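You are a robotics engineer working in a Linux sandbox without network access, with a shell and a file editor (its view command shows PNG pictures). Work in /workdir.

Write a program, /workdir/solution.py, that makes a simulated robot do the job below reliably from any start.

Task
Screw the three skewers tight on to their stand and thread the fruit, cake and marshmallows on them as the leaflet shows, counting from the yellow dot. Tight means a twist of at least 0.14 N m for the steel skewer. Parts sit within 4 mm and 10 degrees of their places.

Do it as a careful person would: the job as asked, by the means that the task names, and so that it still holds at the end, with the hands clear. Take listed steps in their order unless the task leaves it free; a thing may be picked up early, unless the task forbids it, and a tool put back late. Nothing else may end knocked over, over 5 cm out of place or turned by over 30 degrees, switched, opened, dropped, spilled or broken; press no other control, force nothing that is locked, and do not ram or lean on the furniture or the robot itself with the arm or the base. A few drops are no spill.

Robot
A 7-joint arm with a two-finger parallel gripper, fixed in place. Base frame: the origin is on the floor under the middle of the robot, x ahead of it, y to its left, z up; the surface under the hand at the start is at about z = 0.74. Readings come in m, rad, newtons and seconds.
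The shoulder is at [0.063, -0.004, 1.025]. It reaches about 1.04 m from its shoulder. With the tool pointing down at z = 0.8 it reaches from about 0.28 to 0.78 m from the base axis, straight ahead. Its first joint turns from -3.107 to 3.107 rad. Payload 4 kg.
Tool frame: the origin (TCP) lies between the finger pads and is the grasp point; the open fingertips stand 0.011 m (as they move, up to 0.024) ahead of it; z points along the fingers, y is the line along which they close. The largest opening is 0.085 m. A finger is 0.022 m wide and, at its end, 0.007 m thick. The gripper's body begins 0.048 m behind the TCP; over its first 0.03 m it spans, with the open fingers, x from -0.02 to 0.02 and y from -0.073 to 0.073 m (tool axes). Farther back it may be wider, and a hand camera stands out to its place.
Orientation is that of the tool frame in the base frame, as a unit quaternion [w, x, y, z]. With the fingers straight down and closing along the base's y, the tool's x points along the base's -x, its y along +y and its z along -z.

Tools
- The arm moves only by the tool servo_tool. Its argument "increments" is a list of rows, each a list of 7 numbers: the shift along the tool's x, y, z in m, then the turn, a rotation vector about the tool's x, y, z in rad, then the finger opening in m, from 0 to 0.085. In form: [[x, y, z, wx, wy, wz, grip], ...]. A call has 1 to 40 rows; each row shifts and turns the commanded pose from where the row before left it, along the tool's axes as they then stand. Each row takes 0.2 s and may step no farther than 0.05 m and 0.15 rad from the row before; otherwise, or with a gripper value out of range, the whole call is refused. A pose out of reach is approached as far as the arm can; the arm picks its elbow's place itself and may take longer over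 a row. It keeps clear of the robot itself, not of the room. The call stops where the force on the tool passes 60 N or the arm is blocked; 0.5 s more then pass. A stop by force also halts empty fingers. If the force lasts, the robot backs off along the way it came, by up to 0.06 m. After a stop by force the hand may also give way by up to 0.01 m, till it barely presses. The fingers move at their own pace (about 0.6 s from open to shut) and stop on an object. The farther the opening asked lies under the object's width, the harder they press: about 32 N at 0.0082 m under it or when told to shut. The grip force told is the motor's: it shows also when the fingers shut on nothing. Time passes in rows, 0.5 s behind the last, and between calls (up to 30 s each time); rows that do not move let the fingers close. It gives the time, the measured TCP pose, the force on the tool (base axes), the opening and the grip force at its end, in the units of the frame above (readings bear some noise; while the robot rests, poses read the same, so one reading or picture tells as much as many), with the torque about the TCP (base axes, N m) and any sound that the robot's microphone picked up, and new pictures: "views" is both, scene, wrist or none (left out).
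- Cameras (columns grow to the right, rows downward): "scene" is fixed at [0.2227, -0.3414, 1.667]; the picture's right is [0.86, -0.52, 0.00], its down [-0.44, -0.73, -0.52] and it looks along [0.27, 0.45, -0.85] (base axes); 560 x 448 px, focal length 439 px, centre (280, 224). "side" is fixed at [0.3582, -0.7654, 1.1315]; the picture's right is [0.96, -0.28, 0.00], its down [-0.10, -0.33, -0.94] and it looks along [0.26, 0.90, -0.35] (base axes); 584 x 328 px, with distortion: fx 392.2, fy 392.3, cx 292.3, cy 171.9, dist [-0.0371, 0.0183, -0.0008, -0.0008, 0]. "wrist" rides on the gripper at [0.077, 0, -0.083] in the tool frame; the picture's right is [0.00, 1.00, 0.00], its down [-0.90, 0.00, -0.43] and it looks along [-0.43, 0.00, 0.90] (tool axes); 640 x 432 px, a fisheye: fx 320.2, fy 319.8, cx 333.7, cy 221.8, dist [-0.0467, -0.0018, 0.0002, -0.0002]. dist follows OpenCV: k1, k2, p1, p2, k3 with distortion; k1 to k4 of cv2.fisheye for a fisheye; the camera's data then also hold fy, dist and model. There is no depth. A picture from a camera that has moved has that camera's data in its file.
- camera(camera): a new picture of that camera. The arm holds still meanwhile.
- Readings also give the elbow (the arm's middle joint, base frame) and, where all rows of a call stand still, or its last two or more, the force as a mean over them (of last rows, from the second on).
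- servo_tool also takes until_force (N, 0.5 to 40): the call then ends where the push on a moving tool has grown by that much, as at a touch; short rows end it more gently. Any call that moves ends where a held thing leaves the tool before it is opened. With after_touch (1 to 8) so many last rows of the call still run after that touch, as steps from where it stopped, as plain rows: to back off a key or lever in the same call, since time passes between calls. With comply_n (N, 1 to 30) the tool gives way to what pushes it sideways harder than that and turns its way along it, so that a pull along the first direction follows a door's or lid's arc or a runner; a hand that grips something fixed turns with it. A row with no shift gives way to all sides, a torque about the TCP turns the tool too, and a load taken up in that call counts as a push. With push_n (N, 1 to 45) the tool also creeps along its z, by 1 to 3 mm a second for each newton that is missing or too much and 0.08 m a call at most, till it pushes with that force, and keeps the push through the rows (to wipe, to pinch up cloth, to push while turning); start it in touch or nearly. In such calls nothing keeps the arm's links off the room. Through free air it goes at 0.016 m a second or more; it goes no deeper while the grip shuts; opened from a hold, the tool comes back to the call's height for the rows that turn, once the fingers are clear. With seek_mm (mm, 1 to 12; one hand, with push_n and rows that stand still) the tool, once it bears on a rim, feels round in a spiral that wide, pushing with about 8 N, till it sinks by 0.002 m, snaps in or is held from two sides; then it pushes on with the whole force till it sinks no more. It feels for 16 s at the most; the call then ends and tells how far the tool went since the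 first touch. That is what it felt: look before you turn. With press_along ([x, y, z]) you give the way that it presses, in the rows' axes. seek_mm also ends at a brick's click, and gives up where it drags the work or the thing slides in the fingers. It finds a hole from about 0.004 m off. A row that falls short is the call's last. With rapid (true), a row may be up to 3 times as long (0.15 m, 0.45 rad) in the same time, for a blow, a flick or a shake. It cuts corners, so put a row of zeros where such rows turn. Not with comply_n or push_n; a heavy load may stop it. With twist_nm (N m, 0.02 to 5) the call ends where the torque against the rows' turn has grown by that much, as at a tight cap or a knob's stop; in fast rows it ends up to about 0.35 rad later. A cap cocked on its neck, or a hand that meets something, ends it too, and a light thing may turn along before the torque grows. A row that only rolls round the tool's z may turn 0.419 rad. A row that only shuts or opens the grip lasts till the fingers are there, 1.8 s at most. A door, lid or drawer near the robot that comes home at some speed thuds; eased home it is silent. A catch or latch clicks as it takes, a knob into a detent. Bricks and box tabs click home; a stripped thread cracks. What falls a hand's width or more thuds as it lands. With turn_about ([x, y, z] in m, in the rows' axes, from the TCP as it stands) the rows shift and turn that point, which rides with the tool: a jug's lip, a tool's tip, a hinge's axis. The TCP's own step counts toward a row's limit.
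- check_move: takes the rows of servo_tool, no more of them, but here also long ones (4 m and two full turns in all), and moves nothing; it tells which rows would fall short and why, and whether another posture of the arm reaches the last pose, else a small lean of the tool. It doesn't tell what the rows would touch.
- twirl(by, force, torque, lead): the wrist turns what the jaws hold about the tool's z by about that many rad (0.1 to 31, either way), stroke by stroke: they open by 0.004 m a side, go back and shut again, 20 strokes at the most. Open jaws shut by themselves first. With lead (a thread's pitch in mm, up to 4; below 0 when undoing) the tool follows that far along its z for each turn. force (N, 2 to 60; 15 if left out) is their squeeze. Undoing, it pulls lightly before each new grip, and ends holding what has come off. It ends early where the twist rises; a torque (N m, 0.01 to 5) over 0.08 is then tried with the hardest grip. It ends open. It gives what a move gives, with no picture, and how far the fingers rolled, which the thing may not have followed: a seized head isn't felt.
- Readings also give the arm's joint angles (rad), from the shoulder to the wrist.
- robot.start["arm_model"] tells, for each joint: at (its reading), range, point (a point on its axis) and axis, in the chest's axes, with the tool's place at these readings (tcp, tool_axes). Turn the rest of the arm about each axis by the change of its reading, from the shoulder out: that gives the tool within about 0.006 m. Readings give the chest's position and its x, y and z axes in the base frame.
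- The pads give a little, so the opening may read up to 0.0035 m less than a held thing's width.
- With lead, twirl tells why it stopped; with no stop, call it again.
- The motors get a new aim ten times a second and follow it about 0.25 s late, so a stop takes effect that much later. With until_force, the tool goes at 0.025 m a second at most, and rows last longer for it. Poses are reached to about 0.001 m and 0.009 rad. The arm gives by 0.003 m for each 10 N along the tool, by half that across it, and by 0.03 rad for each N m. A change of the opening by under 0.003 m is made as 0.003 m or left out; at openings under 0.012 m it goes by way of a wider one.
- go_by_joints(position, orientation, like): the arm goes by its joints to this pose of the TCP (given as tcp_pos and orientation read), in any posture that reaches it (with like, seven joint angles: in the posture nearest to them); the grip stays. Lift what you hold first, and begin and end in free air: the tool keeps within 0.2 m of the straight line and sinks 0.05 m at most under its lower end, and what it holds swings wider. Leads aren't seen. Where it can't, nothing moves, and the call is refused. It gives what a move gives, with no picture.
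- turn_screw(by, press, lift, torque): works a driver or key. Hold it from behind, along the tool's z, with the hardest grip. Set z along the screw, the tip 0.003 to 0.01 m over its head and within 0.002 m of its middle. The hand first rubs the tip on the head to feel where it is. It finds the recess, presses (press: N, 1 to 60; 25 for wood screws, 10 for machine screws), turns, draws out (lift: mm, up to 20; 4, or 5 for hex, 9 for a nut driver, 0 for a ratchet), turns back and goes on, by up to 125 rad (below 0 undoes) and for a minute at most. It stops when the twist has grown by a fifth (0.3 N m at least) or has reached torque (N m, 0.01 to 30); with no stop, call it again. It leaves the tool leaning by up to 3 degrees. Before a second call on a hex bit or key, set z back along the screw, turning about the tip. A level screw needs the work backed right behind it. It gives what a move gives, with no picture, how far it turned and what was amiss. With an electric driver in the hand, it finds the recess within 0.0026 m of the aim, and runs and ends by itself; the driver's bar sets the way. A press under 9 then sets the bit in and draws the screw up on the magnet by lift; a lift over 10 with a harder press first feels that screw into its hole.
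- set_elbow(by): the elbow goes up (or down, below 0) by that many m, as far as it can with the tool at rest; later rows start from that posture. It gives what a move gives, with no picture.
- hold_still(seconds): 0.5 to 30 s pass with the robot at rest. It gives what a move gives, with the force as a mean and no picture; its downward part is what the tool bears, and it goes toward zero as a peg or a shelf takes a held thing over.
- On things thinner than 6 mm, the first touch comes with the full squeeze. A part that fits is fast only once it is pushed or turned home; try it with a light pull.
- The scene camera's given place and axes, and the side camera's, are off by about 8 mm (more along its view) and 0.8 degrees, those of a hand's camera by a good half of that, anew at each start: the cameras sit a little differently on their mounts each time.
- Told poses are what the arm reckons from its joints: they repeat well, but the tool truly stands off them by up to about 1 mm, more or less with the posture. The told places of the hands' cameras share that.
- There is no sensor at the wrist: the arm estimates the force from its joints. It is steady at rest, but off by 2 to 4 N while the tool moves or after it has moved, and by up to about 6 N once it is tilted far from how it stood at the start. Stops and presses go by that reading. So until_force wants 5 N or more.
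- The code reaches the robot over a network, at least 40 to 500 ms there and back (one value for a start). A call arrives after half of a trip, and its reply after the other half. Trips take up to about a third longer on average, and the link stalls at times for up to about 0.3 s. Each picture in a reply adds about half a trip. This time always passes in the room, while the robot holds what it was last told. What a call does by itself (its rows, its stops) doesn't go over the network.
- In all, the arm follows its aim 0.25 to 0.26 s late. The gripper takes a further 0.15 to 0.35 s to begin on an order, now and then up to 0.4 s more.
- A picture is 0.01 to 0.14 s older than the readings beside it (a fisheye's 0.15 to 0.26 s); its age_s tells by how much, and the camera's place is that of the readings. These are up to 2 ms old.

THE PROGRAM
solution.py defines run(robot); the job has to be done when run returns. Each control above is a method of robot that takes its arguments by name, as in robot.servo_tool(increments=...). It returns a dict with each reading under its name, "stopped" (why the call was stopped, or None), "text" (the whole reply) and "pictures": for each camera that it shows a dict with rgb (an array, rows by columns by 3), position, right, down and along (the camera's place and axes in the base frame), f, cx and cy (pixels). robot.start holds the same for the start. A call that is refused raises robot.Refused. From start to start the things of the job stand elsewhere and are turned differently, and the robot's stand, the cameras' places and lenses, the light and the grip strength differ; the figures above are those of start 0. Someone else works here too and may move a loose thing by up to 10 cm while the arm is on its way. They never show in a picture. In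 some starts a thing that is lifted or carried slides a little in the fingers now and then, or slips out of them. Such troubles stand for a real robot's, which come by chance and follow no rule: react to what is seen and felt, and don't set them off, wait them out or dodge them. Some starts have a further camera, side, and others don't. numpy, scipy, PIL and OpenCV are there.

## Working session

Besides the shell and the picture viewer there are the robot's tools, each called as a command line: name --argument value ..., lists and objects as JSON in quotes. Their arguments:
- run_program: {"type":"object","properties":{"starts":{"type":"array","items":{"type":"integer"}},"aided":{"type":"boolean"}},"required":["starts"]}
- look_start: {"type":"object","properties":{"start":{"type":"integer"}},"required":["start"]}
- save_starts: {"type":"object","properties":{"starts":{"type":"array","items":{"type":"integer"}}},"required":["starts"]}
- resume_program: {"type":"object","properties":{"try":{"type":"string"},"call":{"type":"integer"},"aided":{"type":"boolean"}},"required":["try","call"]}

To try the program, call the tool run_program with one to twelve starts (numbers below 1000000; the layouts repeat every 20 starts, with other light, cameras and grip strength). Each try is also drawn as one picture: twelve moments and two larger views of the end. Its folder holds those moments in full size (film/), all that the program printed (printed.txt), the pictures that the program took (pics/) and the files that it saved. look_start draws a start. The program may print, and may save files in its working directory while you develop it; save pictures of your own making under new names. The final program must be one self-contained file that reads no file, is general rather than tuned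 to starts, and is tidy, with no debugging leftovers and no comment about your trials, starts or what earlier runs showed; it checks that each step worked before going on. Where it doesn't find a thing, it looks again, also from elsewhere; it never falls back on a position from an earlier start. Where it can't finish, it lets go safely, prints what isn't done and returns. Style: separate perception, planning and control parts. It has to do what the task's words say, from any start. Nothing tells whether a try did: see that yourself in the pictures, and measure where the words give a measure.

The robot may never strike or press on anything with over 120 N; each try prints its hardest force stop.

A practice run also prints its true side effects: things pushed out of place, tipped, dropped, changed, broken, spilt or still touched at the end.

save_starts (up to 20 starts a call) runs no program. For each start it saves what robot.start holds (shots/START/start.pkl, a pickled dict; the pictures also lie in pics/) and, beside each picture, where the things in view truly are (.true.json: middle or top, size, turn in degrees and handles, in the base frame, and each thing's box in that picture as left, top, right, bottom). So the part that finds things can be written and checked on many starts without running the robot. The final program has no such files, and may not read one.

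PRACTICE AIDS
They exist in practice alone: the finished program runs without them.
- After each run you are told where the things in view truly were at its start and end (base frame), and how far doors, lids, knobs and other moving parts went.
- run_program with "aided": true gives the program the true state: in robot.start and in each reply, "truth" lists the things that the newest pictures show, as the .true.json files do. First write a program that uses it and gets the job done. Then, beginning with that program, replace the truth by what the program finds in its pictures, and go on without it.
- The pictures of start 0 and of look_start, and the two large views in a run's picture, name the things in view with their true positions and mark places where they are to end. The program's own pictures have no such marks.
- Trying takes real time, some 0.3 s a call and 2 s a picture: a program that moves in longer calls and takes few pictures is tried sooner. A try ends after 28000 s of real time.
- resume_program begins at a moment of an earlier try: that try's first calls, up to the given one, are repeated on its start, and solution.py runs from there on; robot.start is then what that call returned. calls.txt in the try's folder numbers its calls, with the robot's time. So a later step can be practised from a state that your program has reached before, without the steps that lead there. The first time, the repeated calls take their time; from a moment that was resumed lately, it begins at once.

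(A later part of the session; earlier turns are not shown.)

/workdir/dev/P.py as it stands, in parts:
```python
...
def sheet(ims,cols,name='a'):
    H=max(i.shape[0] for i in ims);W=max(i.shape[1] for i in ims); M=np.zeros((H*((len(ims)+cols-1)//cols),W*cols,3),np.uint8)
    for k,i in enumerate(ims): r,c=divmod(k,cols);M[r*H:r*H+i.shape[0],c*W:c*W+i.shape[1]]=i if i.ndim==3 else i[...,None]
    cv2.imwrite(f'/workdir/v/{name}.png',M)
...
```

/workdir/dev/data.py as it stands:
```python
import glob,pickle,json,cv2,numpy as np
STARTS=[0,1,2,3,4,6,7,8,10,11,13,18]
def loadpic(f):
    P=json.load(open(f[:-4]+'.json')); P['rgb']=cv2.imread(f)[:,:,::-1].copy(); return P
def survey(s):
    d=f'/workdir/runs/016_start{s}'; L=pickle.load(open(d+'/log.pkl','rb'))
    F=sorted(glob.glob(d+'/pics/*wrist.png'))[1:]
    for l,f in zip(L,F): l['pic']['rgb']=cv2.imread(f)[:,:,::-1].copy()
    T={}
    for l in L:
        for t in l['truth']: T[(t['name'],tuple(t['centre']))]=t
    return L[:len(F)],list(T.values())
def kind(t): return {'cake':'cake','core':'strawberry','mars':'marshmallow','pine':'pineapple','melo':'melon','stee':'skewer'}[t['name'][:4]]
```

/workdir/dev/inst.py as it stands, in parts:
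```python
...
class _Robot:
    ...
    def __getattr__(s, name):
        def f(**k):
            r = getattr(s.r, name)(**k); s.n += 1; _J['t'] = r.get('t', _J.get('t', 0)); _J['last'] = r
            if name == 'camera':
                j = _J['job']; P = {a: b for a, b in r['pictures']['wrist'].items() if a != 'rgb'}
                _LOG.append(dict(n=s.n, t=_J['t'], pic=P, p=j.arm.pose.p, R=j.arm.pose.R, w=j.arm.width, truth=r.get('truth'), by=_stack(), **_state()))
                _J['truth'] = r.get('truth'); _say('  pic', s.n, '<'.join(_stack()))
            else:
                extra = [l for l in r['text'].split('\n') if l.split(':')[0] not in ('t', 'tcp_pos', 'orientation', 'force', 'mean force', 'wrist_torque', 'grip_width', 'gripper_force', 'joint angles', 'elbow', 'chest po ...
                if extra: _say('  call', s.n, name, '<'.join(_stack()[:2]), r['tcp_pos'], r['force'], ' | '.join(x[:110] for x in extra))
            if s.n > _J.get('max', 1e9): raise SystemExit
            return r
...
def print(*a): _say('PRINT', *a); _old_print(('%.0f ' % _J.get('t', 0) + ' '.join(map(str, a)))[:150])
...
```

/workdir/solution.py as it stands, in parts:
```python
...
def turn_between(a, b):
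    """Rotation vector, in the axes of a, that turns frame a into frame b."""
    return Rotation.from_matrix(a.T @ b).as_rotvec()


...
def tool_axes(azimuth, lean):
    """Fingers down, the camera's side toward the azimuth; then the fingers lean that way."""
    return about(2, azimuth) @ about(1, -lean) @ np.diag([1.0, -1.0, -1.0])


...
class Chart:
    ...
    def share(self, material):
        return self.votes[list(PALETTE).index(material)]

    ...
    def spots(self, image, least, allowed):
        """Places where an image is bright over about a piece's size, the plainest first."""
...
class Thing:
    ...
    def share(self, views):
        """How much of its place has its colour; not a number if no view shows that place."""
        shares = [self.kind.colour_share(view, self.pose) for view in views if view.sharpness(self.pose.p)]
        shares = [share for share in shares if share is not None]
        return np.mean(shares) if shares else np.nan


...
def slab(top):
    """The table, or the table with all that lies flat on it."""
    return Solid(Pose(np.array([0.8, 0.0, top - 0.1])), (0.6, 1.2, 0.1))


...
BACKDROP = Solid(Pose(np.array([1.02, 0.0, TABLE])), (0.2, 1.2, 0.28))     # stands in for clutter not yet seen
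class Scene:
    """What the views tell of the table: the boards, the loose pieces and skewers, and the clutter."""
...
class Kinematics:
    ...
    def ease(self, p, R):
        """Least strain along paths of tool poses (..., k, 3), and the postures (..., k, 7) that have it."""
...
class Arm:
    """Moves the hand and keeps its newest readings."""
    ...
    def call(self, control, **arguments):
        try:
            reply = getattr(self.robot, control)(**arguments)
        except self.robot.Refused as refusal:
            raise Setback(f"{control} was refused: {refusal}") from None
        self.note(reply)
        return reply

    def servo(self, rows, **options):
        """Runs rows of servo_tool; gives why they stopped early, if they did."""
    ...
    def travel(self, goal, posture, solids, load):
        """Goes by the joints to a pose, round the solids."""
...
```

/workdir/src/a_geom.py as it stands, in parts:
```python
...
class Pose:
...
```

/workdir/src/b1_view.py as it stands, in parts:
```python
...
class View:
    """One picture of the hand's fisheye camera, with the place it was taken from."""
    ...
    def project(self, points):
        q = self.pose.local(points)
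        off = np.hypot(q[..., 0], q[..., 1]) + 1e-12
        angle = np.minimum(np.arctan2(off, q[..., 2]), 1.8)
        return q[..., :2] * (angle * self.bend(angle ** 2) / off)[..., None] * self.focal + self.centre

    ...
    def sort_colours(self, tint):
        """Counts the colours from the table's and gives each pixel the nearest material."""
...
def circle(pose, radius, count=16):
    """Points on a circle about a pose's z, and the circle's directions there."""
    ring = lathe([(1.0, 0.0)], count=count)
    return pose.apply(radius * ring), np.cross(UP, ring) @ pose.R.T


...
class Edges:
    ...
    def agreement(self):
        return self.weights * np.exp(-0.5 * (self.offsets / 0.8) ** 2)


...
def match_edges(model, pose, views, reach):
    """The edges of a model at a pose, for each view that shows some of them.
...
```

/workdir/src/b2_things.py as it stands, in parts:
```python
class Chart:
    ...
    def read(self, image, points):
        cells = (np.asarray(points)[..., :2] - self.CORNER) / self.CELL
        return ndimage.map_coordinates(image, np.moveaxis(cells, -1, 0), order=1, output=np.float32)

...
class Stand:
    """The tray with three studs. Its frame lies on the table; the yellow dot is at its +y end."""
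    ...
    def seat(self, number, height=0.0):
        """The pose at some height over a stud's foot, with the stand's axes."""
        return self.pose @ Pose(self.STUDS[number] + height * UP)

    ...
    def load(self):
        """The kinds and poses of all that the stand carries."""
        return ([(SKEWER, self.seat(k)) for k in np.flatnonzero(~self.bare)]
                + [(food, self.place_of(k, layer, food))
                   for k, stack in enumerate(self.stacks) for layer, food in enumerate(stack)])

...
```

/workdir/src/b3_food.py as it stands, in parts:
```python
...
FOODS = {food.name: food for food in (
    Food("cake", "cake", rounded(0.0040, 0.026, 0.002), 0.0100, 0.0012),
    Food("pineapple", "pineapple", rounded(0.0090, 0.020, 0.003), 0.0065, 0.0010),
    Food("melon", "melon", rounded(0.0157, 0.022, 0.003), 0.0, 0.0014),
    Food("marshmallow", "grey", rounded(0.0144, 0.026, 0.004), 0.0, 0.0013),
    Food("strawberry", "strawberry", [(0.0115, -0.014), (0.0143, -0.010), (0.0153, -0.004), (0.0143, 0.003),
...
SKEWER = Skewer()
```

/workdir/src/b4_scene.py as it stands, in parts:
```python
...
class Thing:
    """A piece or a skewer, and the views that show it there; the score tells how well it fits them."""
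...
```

```bash
cd /workdir; cut -c1-230 runs/017_start0/dev.txt | head -120
```

```text
    0.0 STEP find the stand and the parts
   11.2   pic 3 overview<get_bearings
   16.1   pic 6 overview<get_bearings
   21.9   pic 9 overview<get_bearings
   26.6   pic 12 overview<get_bearings
   31.7   pic 15 overview<get_bearings
   35.9   pic 18 overview<get_bearings
   41.1   pic 21 overview<get_bearings
   45.7   pic 24 overview<get_bearings
   53.8   pic 27 get_bearings
   66.0   pic 31 get_bearings
   76.0   pic 35 get_bearings
   82.8   pic 38 get_bearings
   92.0   pic 42 get_bearings
   92.0     calibrate [-1.6, 0.1, -1.0] [-0.1, -0.2, -0.1] 0.66 stand [0.5851, 0.1496, 0.74] -0.1
   92.0     scene {'skew': (2, 3)} 2 boards 2.5s
   92.0 STEP set skewer 1 on its stud
   92.0     plan grasp az36 lean21 roll0 cost 0.6 op20 at [0.517, -0.287, 0.772] 0.2s
   97.2   call 43 servo_tool hover<pick [0.5873, 0.0165, 0.8721] [2.1, 0.9, 0.1] joints allow a turn about the tool's z of: [5.236, -2.618]
  102.4   pic 46 hover<pick<fetch<set_skewer
  102.4     refine skewer True [0.48, -0.314, 0.755] tilt 91 [] 0.0s
  102.4     plan grasp az36 lean21 roll0 cost 0.5 op20 at [0.517, -0.287, 0.772] 0.2s
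  105.1   call 47 servo_tool pick<fetch [0.5162, -0.2869, 0.8517] [-0.3, 0.7, -0.8] joints allow a turn about the tool's z of: [4.712, -2.443]
  106.3   call 48 servo_tool pick<fetch [0.517, -0.2874, 0.8518] [-0.6, 0.8, -0.6] joints allow a turn about the tool's z of: [4.712, -2.443]
  110.7   call 49 servo_tool pick<fetch [0.5179, -0.2868, 0.771] [1.5, 0.5, 0.1] joints allow a turn about the tool's z of: [4.712, -2.618]
  110.7     feel left 1.2 [0.5179, -0.2868, 0.771]
  112.1   pic 51 pick<fetch<set_skewer
  112.1     hand skewer ('d', [0.1, 0.8, 0.1], [-0.2, -0.1, -0.5], 0.66, [], 'tilt 91') f 0.0 0.0s
  114.2   call 52 servo_tool pick<fetch [0.5179, -0.2868, 0.7714] [1.5, 0.5, 0.1] joints allow a turn about the tool's z of: [4.712, -2.618]
  116.9   call 53 servo_tool pick<fetch [0.5165, -0.2875, 0.8522] [-0.4, 0.1, -2.2] joints allow a turn about the tool's z of: [4.712, -2.443]
  118.3   pic 55 see_held<pick<fetch<set_skewer
  118.3     hand skewer ('d', [0.0, 0.5, 0.0], [0.1, -0.0, 0.3], 0.55, [], 'tilt 91') f 29.2 0.0s
  118.3     plan delivery az-15 lean70 roll0 cost 0.3 op19 at [0.569, 0.235, 0.805] 0.0s
  133.6   pic 61 see_held<line_up<set_skewer
  133.6     hand skewer ('d', [-0.0, 0.0, -0.0], [0.0, 0.0, 0.1], 0.43, [], 'tilt 0') f 29.8 0.0s
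  133.6     stand d [1.1, -0.3] 0.1 0.6
  133.6     plan delivery az-15 lean70 roll0 cost 0.3 op19 at [0.57, 0.235, 0.805] 0.0s
  135.9   call 62 servo_tool line_up<set_skewer [0.5694, 0.2336, 0.8342] [0.3, -0.1, 0.3] joints allow a turn about the tool's z of: [3.316, -6.283]
  137.0   call 63 servo_tool line_up<set_skewer [0.5697, 0.2352, 0.8358] [0.3, -0.5, -0.1] joints allow a turn about the tool's z of: [3.316, -6.283]
  138.1   call 64 servo_tool line_up<set_skewer [0.5695, 0.2352, 0.8354] [0.5, -0.2, -0.3] joints allow a turn about the tool's z of: [3.316, -6.283]
  139.5   pic 66 see_held<line_up<set_skewer
  139.5     hand skewer ('d', [-0.0, 0.2, -0.0], [-0.0, 0.0, -0.0], 0.46, [], 'tilt 0') f 29.1 0.0s
  141.2   call 67 servo_tool feel_for_stud<set_skewer [0.5709, 0.2414, 0.8351] [0.7, -1.0, -0.1] joints allow a turn about the tool's z of: [3.316, -6.283]
  142.4   call 68 servo_tool feel_for_stud<set_skewer [0.5723, 0.2411, 0.8362] [0.5, -0.5, 0.2] joints allow a turn about the tool's z of: [3.316, -6.283]
  143.5   call 69 servo_tool feel_for_stud<set_skewer [0.571, 0.2419, 0.835] [1.1, -0.3, 0.4] joints allow a turn about the tool's z of: [3.316, -6.283]
  145.8   call 70 servo_tool feel_for_stud<set_skewer [0.5714, 0.2417, 0.8136] [0.4, -0.9, 1.8] joints allow a turn about the tool's z of: [3.491, -6.283] | stopped in row 7: the force on the tool changed by as much as was asked; 
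  147.3   call 71 servo_tool feel_for_stud<set_skewer [0.5712, 0.2417, 0.8136] [0.6, -1.1, 1.7] joints allow a turn about the tool's z of: [3.491, -6.283] | stopped in row 2: the force on the tool changed by as much as was asked; 
  147.3     feel left 16.3 [0.5712, 0.2417, 0.8136]
  148.4   call 72 servo_tool feel_for_stud<set_skewer [0.5718, 0.2406, 0.8163] [0.9, -0.8, -0.4] joints allow a turn about the tool's z of: [3.491, -6.283]
  149.5   call 73 servo_tool feel_for_stud<set_skewer [0.5697, 0.2356, 0.8168] [2.0, -0.3, 0.0] joints allow a turn about the tool's z of: [3.491, -6.283]
  150.6   call 74 servo_tool feel_for_stud<set_skewer [0.5691, 0.2347, 0.8158] [1.6, -0.4, 0.6] joints allow a turn about the tool's z of: [3.491, -6.283]
  151.7   call 75 servo_tool feel_for_stud<set_skewer [0.57, 0.2339, 0.8155] [0.9, -0.6, 0.8] joints allow a turn about the tool's z of: [3.491, -6.283]
  153.2   call 76 servo_tool feel_for_stud<set_skewer [0.5701, 0.2344, 0.8126] [0.3, -0.6, 0.8] joints allow a turn about the tool's z of: [3.491, -6.283] | stopped in row 3: the force on the tool changed by as much as was asked; 
  154.5   call 77 servo_tool feel_for_stud<set_skewer [0.57, 0.2346, 0.8124] [-0.4, -0.4, 1.2] joints allow a turn about the tool's z of: [3.491, -6.283] | stopped in row 2: the force on the tool changed by as much as was asked; t
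  154.5     feel left 15.1 [0.57, 0.2346, 0.8124]
  155.6   call 78 servo_tool feel_for_stud<set_skewer [0.5701, 0.2343, 0.8167] [0.3, -1.2, -0.3] joints allow a turn about the tool's z of: [3.491, -6.283]
  156.7   call 79 servo_tool feel_for_stud<set_skewer [0.5664, 0.2357, 0.8164] [0.7, -0.6, 0.2] joints allow a turn about the tool's z of: [3.491, -6.283]
  157.9   call 80 servo_tool feel_for_stud<set_skewer [0.5675, 0.2346, 0.8172] [0.3, -0.6, -0.2] joints allow a turn about the tool's z of: [3.491, -6.283]
  159.0   call 81 servo_tool feel_for_stud<set_skewer [0.5665, 0.2356, 0.8171] [0.5, -0.8, -0.1] joints allow a turn about the tool's z of: [3.491, -6.283]
  160.9   call 82 servo_tool feel_for_stud<set_skewer [0.5679, 0.235, 0.8063] [2.9, -2.6, 1.9] joints allow a turn about the tool's z of: [3.491, -6.283] | stopped in row 4: the force on the tool changed by as much as was asked; t
  162.3   call 83 servo_tool feel_for_stud<set_skewer [0.5679, 0.235, 0.8063] [3.1, -2.6, 2.4] joints allow a turn about the tool's z of: [3.491, -6.283] | stopped in row 2: the force on the tool changed by as much as was asked; t
  162.3     feel left 9.1 [0.5679, 0.235, 0.8063]
  163.8   call 84 servo_tool release<set_skewer [0.5661, 0.2361, 0.8061] [1.3, -1.9, 0.9] joints allow a turn about the tool's z of: [3.491, -6.283]
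  165.0   call 85 servo_tool release<set_skewer [0.5704, 0.234, 0.8363] [0.5, -0.8, 0.8] joints allow a turn about the tool's z of: [3.316, -6.283]
  166.8   call 86 servo_tool release<set_skewer [0.5108, 0.25, 0.8451] [1.3, -0.8, 1.3] joints allow a turn about the tool's z of: [3.142, -2.967]
  177.8   pic 90 has_arrived<release<set_skewer
  177.8     next skewer NONE
  177.8 PRINT set skewer 1 on its stud: the skewer is not in its place
  179.6   call 91 servo_tool rise<take_stock [0.5057, 0.2295, 0.9853] [0.5, 0.1, -0.1] joints allow a turn about the tool's z of: [3.491, -4.712]
  184.9   pic 94 overview<take_stock
  189.7   pic 97 overview<take_stock
  194.8   pic 100 overview<take_stock
  200.7   pic 103 overview<take_stock
  204.9   pic 106 overview<take_stock
  209.7   pic 109 overview<take_stock
  214.3   pic 112 overview<take_stock
  219.4   pic 115 overview<take_stock
  219.4     stand d [-1.3, 0.8] 0.1 0.71
  219.4     stand d [-0.0, 0.0] 0.0 0.71
  226.9   pic 118 has_arrived<take_stock
  226.9     next skewer NONE
  226.9     scene {'skew': (1, 3)} 2 boards 3.0s
  226.9     plan grasp az29 lean29 roll15 cost 2.1 op20 at [0.742, 0.043, 0.771] 0.2s
  233.1   call 119 servo_tool hover<pick [0.5047, 0.2301, 0.9655] [0.7, 0.3, 1.6] joints allow a turn about the tool's z of: [3.665, -4.887]
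  242.5   pic 122 hover<pick<fetch<set_skewer
  242.5     refine skewer True [0.726, -0.0, 0.756] tilt 95 [('err', [-0.1, 0.1, -0.5], 'yaw', -8.0, 'tilt', 95)] 0.0s
  242.5     plan grasp az29 lean29 roll15 cost 1.9 op20 at [0.742, 0.044, 0.771] 0.2s
  244.9   call 123 servo_tool pick<fetch [0.7226, 0.0521, 0.8482] [0.5, 0.3, -0.3] joints allow a turn about the tool's z of: [4.014, -2.443]
  245.9   call 124 servo_tool pick<fetch [0.7241, 0.0525, 0.8484] [0.2, 0.4, -0.6] joints allow a turn about the tool's z of: [4.014, -2.443]
  247.2   call 125 servo_tool pick<fetch [0.7235, 0.053, 0.8475] [0.9, 0.1, -0.5] joints allow a turn about the tool's z of: [4.014, -2.443]
  248.3   call 126 servo_tool pick<fetch [0.7234, 0.053, 0.8476] [0.8, 0.2, -0.8] joints allow a turn about the tool's z of: [4.014, -2.443]
  252.4   call 127 servo_tool pick<fetch [0.7411, 0.0435, 0.7714] [0.0, 0.1, 0.0] joints allow a turn about the tool's z of: [4.014, -2.443]
  252.4     feel left 1.2 [0.7411, 0.0435, 0.7714]
  253.8   pic 129 pick<fetch<set_skewer
  253.8     hand skewer ('d', [0.0, 0.8, 0.0], [0.1, -0.1, 0.2], 0.2, [('err', [-0.5, -0.6, 0.4], 'yaw', -8.0, 'tilt', 95)], 'tilt 95') f 0.1 0.0s
  255.9   call 130 servo_tool pick<fetch [0.741, 0.0436, 0.7715] [0.5, 0.2, -0.2] joints allow a turn about the tool's z of: [4.014, -2.443]
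  257.7   call 131 servo_tool pick<fetch [0.7307, 0.0492, 0.8176] [0.1, -0.2, -1.3] joints allow a turn about the tool's z of: [4.014, -2.443] | stopped in row 5: the held thing left the tool; the commanded pose is now the measure
  257.7 PRINT set skewer 1 on its stud: stopped in row 5: the held thing left the tool; the commanded pose is now the measured one
  260.5   call 132 servo_tool rise<take_stock [0.7305, 0.0503, 0.9922] [0.1, -0.1, -0.6] joints allow a turn about the tool's z of: [4.014, -2.094]
  261.9   pic 134 take_stock
  261.9     hand skewer NONE f 25.5 0.0s
  268.4   pic 137 overview<take_stock
  273.7   pic 140 overview<take_stock
  279.1   pic 143 overview<take_stock
  283.6   pic 146 overview<take_stock
  288.6   pic 149 overview<take_stock
  293.4   pic 152 overview<take_stock
  299.2   pic 155 overview<take_stock
  304.3   pic 158 overview<take_stock
  304.3     stand d [-0.0, 0.1] 0.0 0.71
  304.3     stand d [-0.0, 0.0] 0.0 0.71
  312.6   pic 161 has_arrived<take_stock
  312.6     next skewer NONE
  312.6     scene {} 2 boards 2.7s
  312.6     plan grasp az47 lean21 roll15 cost 3.3 op20 at [0.77, 0.035, 0.771] 0.3s
  318.0   call 162 servo_tool hover<pick [0.5045, 0.2396, 0.9652] [1.8, 0.9, 2.5] joints allow a turn about the tool's z of: [3.316, -4.887]
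  328.1   pic 165 hover<pick<fetch<set_skewer
  328.1     refine skewer True [0.76, -0.006, 0.756] tilt 95 [('err', [0.0, 0.7, -0.5], 'yaw', -38.0, 'tilt', 95)] 0.0s
  328.1     plan grasp az47 lean21 roll15 cost 3.0 op20 at [0.771, 0.037, 0.771] 0.2s
  330.4   call 166 servo_tool pick<fetch [0.7498, 0.0422, 0.8482] [0.1, 0.9, 0.1] joints allow a turn about the tool's z of: [4.363, -2.443]
```

View /workdir/runs/017_start0/film.png

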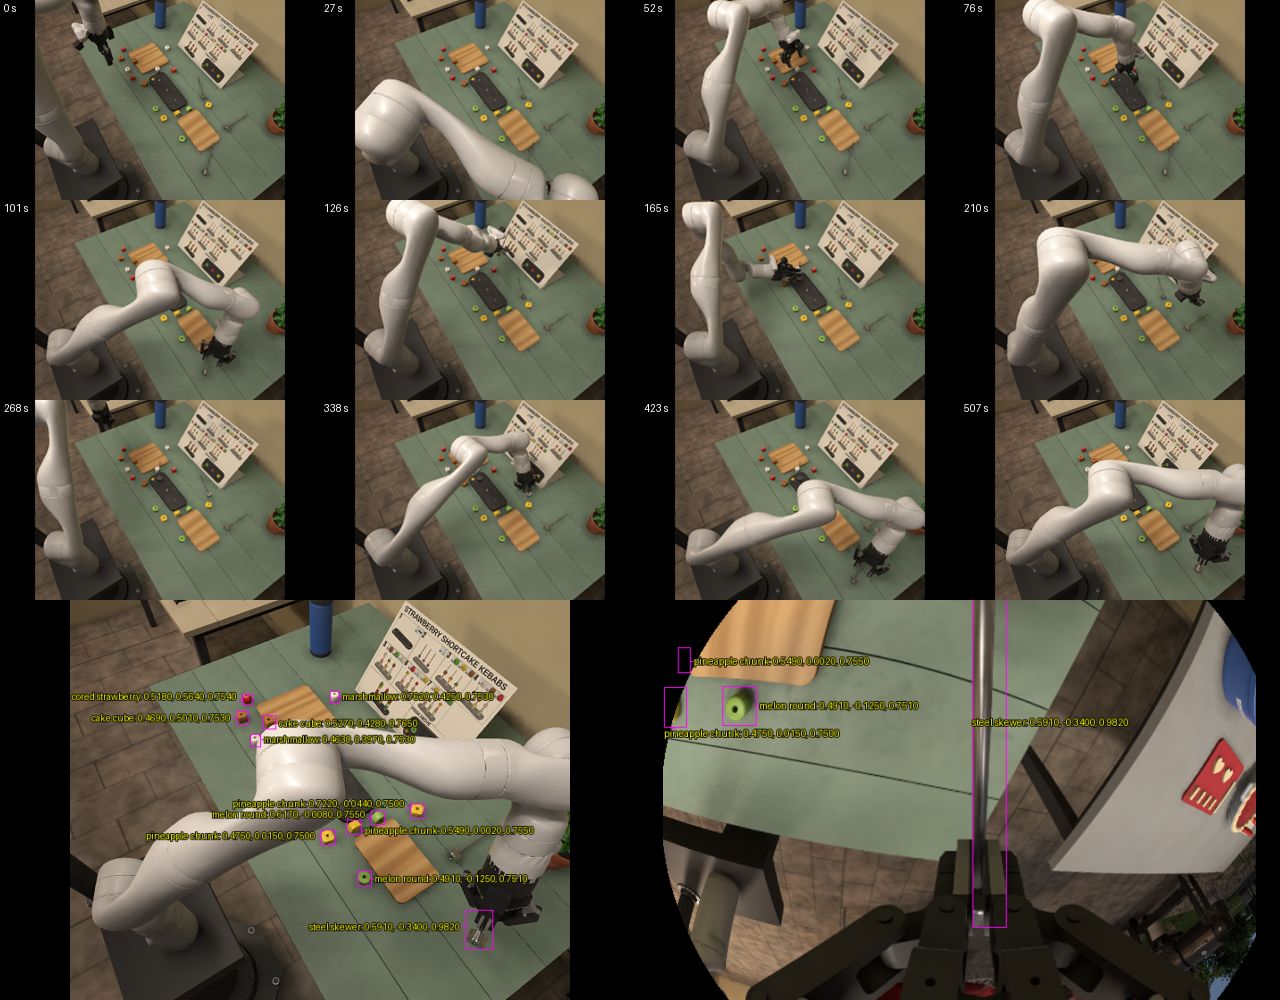

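```bash
cd /workdir; sed -i "s/'chest position', 'chest axes')\]/'chest position', 'chest axes') and not l.startswith('joints allow')]/" dev/inst.py; cat >> dev/P.py <<'EOF'
KINDS={'skewer':SKEWER,**FOODS}
class Run:
    def __init__(s,name):
        s.d=glob.glob(f'/workdir/runs/{name}*')[0] if '_' not in name else f'/workdir/runs/{name}'
        s.L={l['n']:l for l in pickle.load(open(s.d+'/log.pkl','rb'))}
        s.F=dict(zip(s.L,sorted(glob.glob(s.d+'/pics/*wrist.png'),key=lambda f:int(f.split('/')[-1].split('_')[0]))[-len(s.L):]))
        last=[l for l in s.L.values() if l['stand']]
        s.mount,s.tint=(Pose(*last[0]['mount']),last[0]['tint']) if last else (Pose(np.zeros(3)),None)
    def rgb(s,n): return cv2.imread(s.F[n])[:,:,::-1].copy()
    def view(s,n,mount=None):
        l=s.L[n]; v=View({**l['pic'],'rgb':s.rgb(n)},Pose(l['p'],l['R']),l['w'],mount or s.mount)
        if s.tint is not None: v.sort_colours(s.tint)
        return v
    def stand(s,n):
        p,b,k=s.L[n]['stand']; st=Stand(Pose(*p)); st.bare=b.copy(); st.stacks=[[FOODS[x] for x in a] for a in k]; return st
    def held(s,n):
        h=s.L[n]['held']; return h and Thing(KINDS[h[0]],Pose(*h[1]),h[2])
    def by(s,name): return [n for n,l in s.L.items() if l['by'] and l['by'][0]==name]
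def full(rgb,view,items,reach=2):
    im=cv2.resize(rgb[:,:,::-1],None,fx=1.5,fy=1.5,interpolation=cv2.INTER_CUBIC)
    for model,pose in items:
        for v,e in match_edges(model,pose,[view],reach):
            for p,a in zip(v.project(e.points),e.agreement()): cv2.circle(im,(int(p[0]*1.5+.25),int(p[1]*1.5+.25)),1,(255,255,0) if a>0.4 else (255,0,255),-1)
    return im
EOF
cat > dev/t22.py <<'EOF'
exec(open('/workdir/dev/P.py').read())
r=Run('017'); print(len(r.L),list(r.F.items())[:2]); print(pickle.load(open('/workdir/dev/cal2.pkl','rb'))[0][:2])
ims=[]
for n in (90,118):
    v=r.view(n); st=r.stand(n); ims.append(full(r.rgb(n),v,[(SKEWER,st.seat(0,0.004)),(st,st.pose)]))
for n in (61,134):
    v=r.view(n); h=r.held(n); ims.append(full(r.rgb(n),v,[(SKEWER,v.tool@h.pose)]))
for n in (122,129):
    v=r.view(n); ims.append(full(r.rgb(n),v,[(KINDS[k],Pose(*p)) for k,p in r.L[n]['things'] if k=='skewer']))
sheet(ims,2)
EOF
python3 dev/t22.py; sed -n '120,175p' runs/017_start0/dev.txt | grep -v "joints allow.*\]$" | cut -c1-200
```

```text
65 [(3, '/workdir/runs/017_start0/pics/004_wrist.png'), (6, '/workdir/runs/017_start0/pics/008_wrist.png')]
(array([-1.83069937e-03, -7.42096151e-05, -1.19304737e-03, -2.84928903e-03,
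       -2.01759111e-03, -2.29689872e-03]), array([0.58529227, 0.14958433, 0.73999852]))
  339.8   pic 172 pick<fetch<set_skewer
  339.8     hand skewer ('d', [0.1, -0.4, 0.1], [0.1, -0.1, 0.5], 0.39, [('err', [-0.0, -0.2, -0.6], 'yaw', -38.0, 'tilt', 95)], 'tilt 95') f 0.0 0.0s
  345.9   pic 176 see_held<pick<fetch<set_skewer
  345.9     hand skewer ('d', [0.0, 0.3, 0.0], [0.0, -0.0, 0.3], 0.53, [('err', [0.6, 0.3, -0.1], 'yaw', -38.0, 'tilt', 95)], 'tilt 95') f 29.4 0.0s
  345.9     plan delivery az45 lean80 roll0 cost 1.9 op19 at [0.57, 0.217, 0.802] 0.1s
  355.1 PRINT set skewer 1 on its stud: go_by_joints was refused: it found no way there; nothing moved
  358.1   pic 181 take_stock
  358.1     hand skewer ('d', [0.0, 0.8, -0.0], [-0.1, 0.0, -0.6], 0.55, [('err', [1.4, -0.2, -0.4], 'yaw', 13.0, 'tilt', 68)], 'tilt 69') f 29.6 0.0s
  366.1   pic 185 overview<take_stock
  371.2   pic 188 overview<take_stock
  376.9   pic 191 overview<take_stock
  381.9   pic 194 overview<take_stock
  386.8   pic 197 overview<take_stock
  390.7   pic 200 overview<take_stock
  395.8   pic 203 overview<take_stock
  401.9   pic 206 overview<take_stock
  401.9     stand d [-0.0, -0.0] -0.0 0.71
  401.9     stand d [-0.0, -0.0] -0.0 0.71
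  401.9     scene {'skew': (2, 3)} 2 boards 3.3s
  401.9     plan put_down az22 lean15 roll0 cost 1.7 op17 at [0.53, -0.338, 0.773] 0.3s
  413.3   call 208 servo_tool put_down<take_stock [0.5315, -0.3371, 0.7761] [0.2, -0.3, 2.2] joints allow a turn about the tool's z of: [4.538, -2.618] | stopped in row 16: the force on the tool chang
  414.4     feel left 2.7 [0.53, -0.3369, 0.7759]
  418.3     plan grasp az22 lean25 roll0 cost 0.7 op20 at [0.533, -0.337, 0.77] 0.2s
  423.9   pic 215 hover<pick<fetch<set_skewer
  423.9     refine skewer True [0.49, -0.36, 0.756] tilt 95 [('err', [-0.1, 1.1, -0.5], 'yaw', 132.0, 'tilt', 95)] 0.0s
  423.9     plan grasp az26 lean25 roll0 cost 0.7 op20 at [0.532, -0.34, 0.769] 0.2s
  435.1     feel left 1.9 [0.5329, -0.3405, 0.7707]
  436.4   pic 222 pick<fetch<set_skewer
  436.4     hand skewer NONE f 0.1 0.0s
  436.4 PRINT set skewer 1 on its stud: the skewer is not between the fingers
  445.1   pic 226 overview<take_stock
  450.0   pic 229 overview<take_stock
  454.7   pic 232 overview<take_stock
  460.5   pic 235 overview<take_stock
  465.7   pic 238 overview<take_stock
  470.6   pic 241 overview<take_stock
  475.1   pic 244 overview<take_stock
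```

View /workdir/v/a.png

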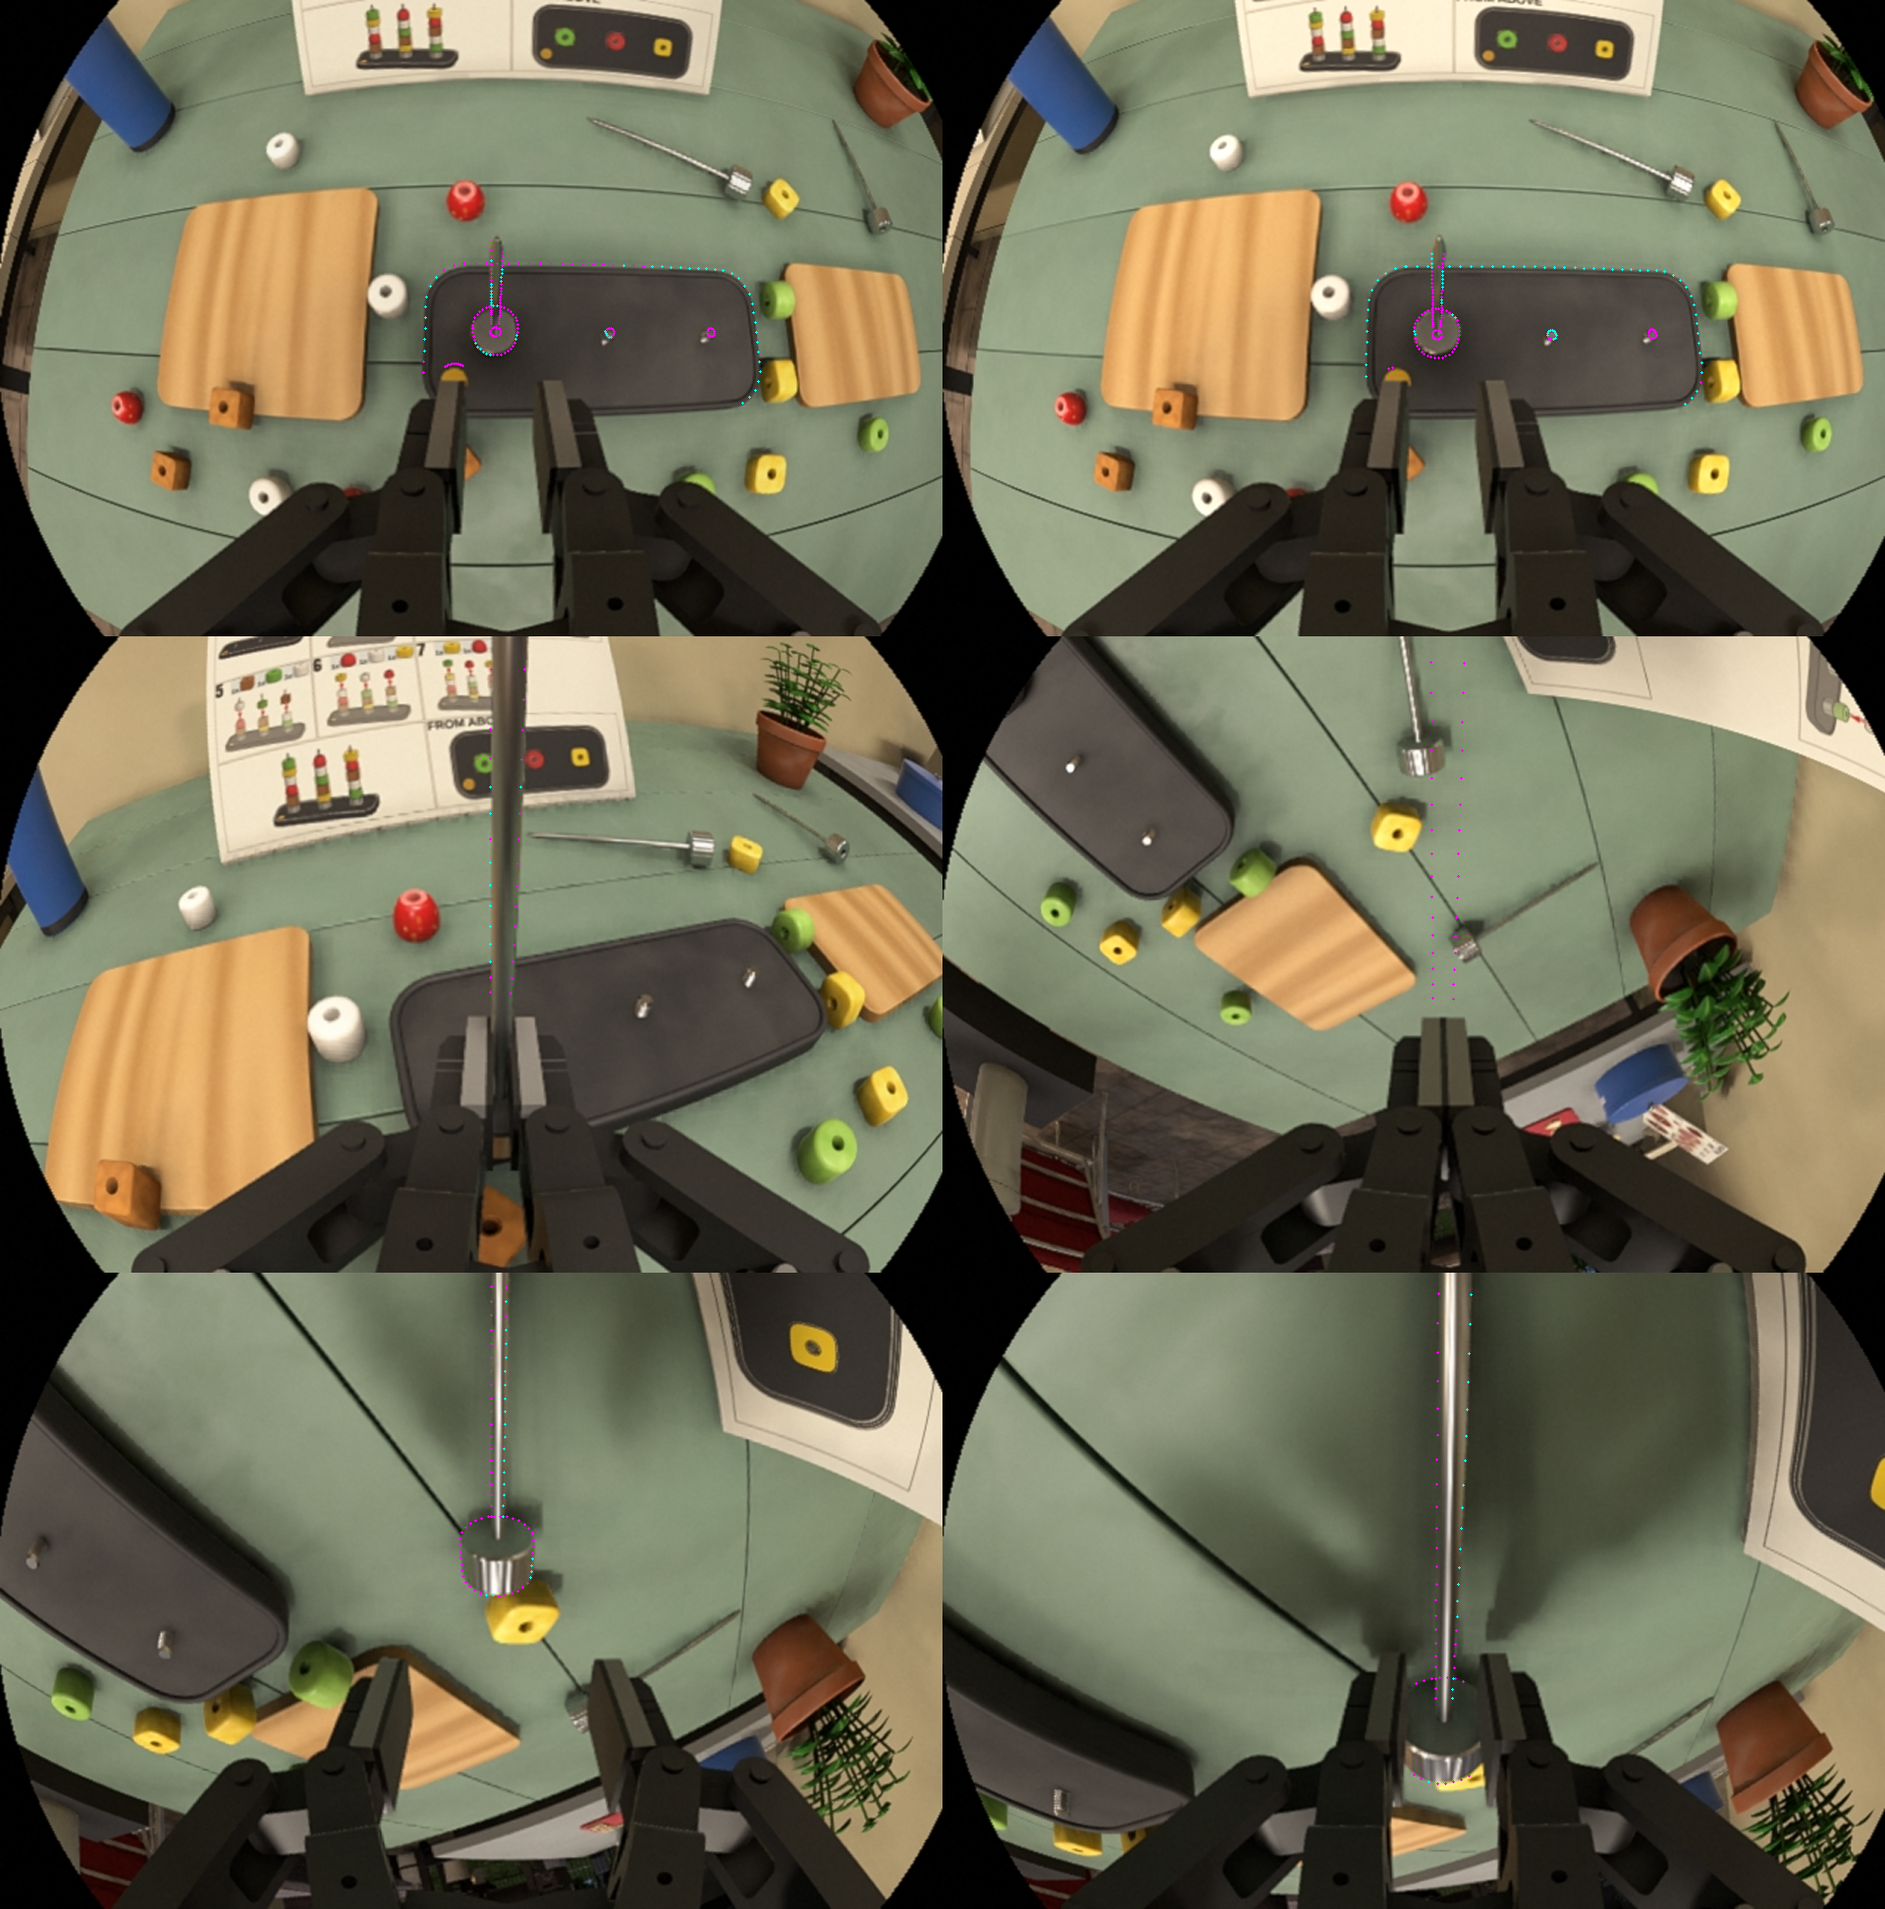

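```bash
cd /workdir
cat > dev/e12.py <<'EOF'
def run(robot):
    A=Arm(robot); rng=np.random.default_rng(0)
    for y,az,lean in [(0.2,0,40),(-0.1,0.6,50)]:
        R=tool_axes(az,np.radians(lean)); p=np.array([0.575,y,0.96]); c,q=A.kinematics.ease(p[None],R[None])
        A.travel(Pose(p,R),q[0],[slab(0.78),BACKDROP],np.zeros((0,4))); cmd=p.copy()
        def e(): return ((A.pose.p-cmd)*1000).round(1).tolist()+[round(float(np.degrees(np.linalg.norm(turn_between(R,A.pose.R)))),2)]
        def mv(d,n):
            A.servo([[*(np.array(d)@R/n),0,0,0]]*n); cmd[:]+=d
        print('go',e())
        for n in (3,8,3,8):
            mv([-0.06,0,0.01],3); a=e(); mv([0.06,0,-0.01],n); b=e(); A.call('hold_still',seconds=1.0); c=e(); mv([0,0,0],1); print(n,a,b,c,e())
        for k in range(3):
            mv([-0.06,0,0.01],3); mv([0.06,0,-0.01],4); out=[e()]; goal=cmd.copy()
            for i in range(3):
                mv((goal-A.pose.p)*(0.5,0.7,1.0)[k],1); out.append(((A.pose.p-goal)*1000).round(1).tolist())
            mv(goal-cmd,1); print('corr',out)
        out=[]
        for k in range(6): mv([0,0,-0.02],4); out.append(e())
        print('down',out)
EOF
cat src/[a-d]*.py dev/e12.py > solution.py
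cat > dev/t23.py <<'EOF'
exec(open('/workdir/dev/P.py').read())
r=Run('017'); V=[r.view(n) for n in r.by('overview')[:8]]; st=r.stand(46)
sc=Scene(st,V,{SKEWER:3}); ch=sc.chart
steel=ch.share('grey'); print(ch.spots(steel,0.15,sc.free))
f=lambda a:np.clip(a*255,0,255).astype(np.uint8)[::-1,::-1]
sheet([cv2.resize(f(a),None,fx=1.5,fy=1.5) for a in (steel,1-ch.share('table'),0.6+ch.light*0.6)],1)
EOF
python3 dev/t23.py
```

```text
[array([ 0.716, -0.196]), array([0.758, 0.424]), array([0.458, 0.4  ]), array([ 0.488, -0.308]), array([0.612, 0.312]), array([0.732, 0.012]), array([0.536, 0.25 ]), array([0.544, 0.036]), array([0.574, 0.272]), array([0.624, 0.036]), array([0.63 , 0.258]), array([0.538, 0.226])]
```

run_program --starts '[0]'

```text
start 0: the program ran to its end; ended at 140 s after 82 calls; force stops 0; side effects: none; picture: runs/018_start0/film.png
truly, at the start (base frame, m): cake cube middle [0.469, 0.501, 0.753], turned -101.0 degrees; cored strawberry middle [0.461, 0.331, 0.754], turned 178.0 degrees; marshmallow middle [0.762, 0.425, 0.753], turned -11.0 degrees; pineapple chunk middle [0.722, -0.044, 0.75], turned -49.0 degrees; melon round middle [0.617, -0.008, 0.755], turned 3.0 degrees; pineapple chunk middle [0.475, 0.015, 0.75], turned 82.0 degrees; cake cube middle [0.498, 0.257, 0.753], turned 128.0 degrees; melon round middle [0.468, 0.084, 0.751], turned -33.0 degrees; marshmallow middle [0.617, 0.308, 0.753], turned 176.0 degrees; cored strawberry middle [0.518, 0.564, 0.754], turned 80.0 degrees; melon round middle [0.491, -0.125, 0.751], turned 60.0 degrees; marshmallow middle [0.463, 0.397, 0.753], turned 141.0 degrees; cake cube middle [0.527, 0.428, 0.765], turned -4.0 degrees; cored strawberry middle [0.698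, 0.253, 0.754], turned -166.0 degrees; pineapple chunk middle [0.549, 0.002, 0.755], turned 180.0 degrees; steel skewer middle [0.762, 0.072, 0.749], turned -8.0 degrees
truly, at the end (base frame, m): cake cube middle [0.469, 0.501, 0.753], turned -101.0 degrees; cored strawberry middle [0.461, 0.331, 0.754], turned 178.0 degrees; marshmallow middle [0.762, 0.425, 0.753], turned -11.0 degrees; pineapple chunk middle [0.722, -0.044, 0.75], turned -49.0 degrees; melon round middle [0.617, -0.008, 0.755], turned 3.0 degrees; pineapple chunk middle [0.475, 0.015, 0.75], turned 82.0 degrees; cake cube middle [0.498, 0.257, 0.753], turned 128.0 degrees; melon round middle [0.468, 0.084, 0.751], turned -33.0 degrees; marshmallow middle [0.617, 0.308, 0.753], turned 176.0 degrees; cored strawberry middle [0.518, 0.564, 0.754], turned 80.0 degrees; melon round middle [0.491, -0.125, 0.751], turned 60.0 degrees; marshmallow middle [0.463, 0.397, 0.753], turned 141.0 degrees; cake cube middle [0.527, 0.428, 0.765], turned -4.0 degrees; cored strawberry middle [0.698, 0.253, 0.754], turned -166.0 degrees; pineapple chunk middle [0.549, 0.002, 0.755], turned 180.0 degrees; steel skewer middle [0.762, 0.072, 0.749], turned -8.0 degrees
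go [0.0, 0.0, 0.5, 0.35]
3 [-0.3, -0.2, 0.3, 0.35] [0.2, -0.7, -0.1, 0.2] [0.1, -0.6, -0.1, 0.29] [0.1, -0.6, -0.1, 0.29]
8 [-0.3, -0.5, 0.3, 0.29] [-0.1, -0.4, -0.7, 0.26] [-0.3, -0.5, -0.5, 0.29] [-0.3, -0.5, -0.5, 0.29]
3 [-0.5, 0.0, -0.3, 0.29] [-0.2, 0.5, -0.7, 0.26] [-0.3, 0.0, -0.5, 0.29] [-0.3, 0.0, -0.5, 0.29]
8 [-0.6, -0.4, -0.1, 0.35] [-0.3, 0.0, -1.2, 0.26] [-0.7, 0.2, -0.9, 0.29] [-0.7, 0.2, -0.9, 0.29]
corr [[-1.3, 0.6, -1.1, 0.35], [0.4, -0.2, -1.1], [0.5, -0.3, 0.4], [0.5, -0.3, 0.2]]
corr [[0.6, 0.3, -1.0, 0.16], [0.2, 0.2, -0.8], [-0.5, -0.8, 0.4], [0.2, 0.4, 0.3]]
corr [[0.4, 0.0, -1.1, 0.16], [0.2, -0.1, 0.2], [-0.9, 0.5, -0.3], [0.4, 0.0, 0.2]]
down [[-0.1, 0.3, -1.2, 0.26], [0.1, 0.1, -1.3, 0.26], [-0.2, -0.2, -1.3, 0.26], [-0.2, 0.1, -1.0, 0.26], [-0.2, 0.2, -0.6, 0.26], [0.0, 0.4, -0.7, 0.26]]
go [-0.5, 0.5, 0.3, 0.24]
3 [-0.2, -0.1, 0.0, 0.48] [-0.2, 0.1, -0.3, 0.09] [-0.4, -0.1, -0.1, 0.14] [-0.4, -0.1, -0.1, 0.14]
8 [-0.5, 0.0, -0.5, 0.23] [-0.5, 0.6, -0.8, 0.18] [-0.7, 0.7, -0.5, 0.14] [-0.7, 0.7, -0.5, 0.14]
3 [-1.2, 0.3, 0.0, 0.28] [-0.8, -0.1, -0.4, 0.09] [-0.6, 0.1, -0.5, 0.23] [-0.6, 0.1, -0.5, 0.1]
8 [-0.8, 0.2, 0.3, 0.23] [-1.2, 0.4, -0.2, 0.09] [-1.4, -0.1, -0.3, 0.14] [-1.4, -0.1, -0.4, 0.14]
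corr [[-0.5, -0.4, -0.4, 0.09], [-0.9, -0.3, -0.1], [-0.9, -0.4, -0.2], [-0.3, 0.7, -0.3]]
corr [[-1.3, 0.0, -0.6, 0.12], [-0.8, -0.5, -0.3], [-0.1, 0.2, 0.6], [0.7, -0.1, -0.5]]
corr [[-1.5, -0.3, -1.1, 0.16], [0.1, 0.4, -0.1], [0.0, 0.2, 0.0], [-0.7, -0.8, -0.1]]
down [[-1.4, -1.4, -0.3, 0.1], [-1.5, -0.4, -0.4, 0.1], [-1.2, -0.8, -0.5, 0.23], [-2.0, -0.5, -1.0, 0.1], [-1.4, -0.4, -0.6, 0.1], [-1.2, -0.7, -0.7, 0.1]]
```

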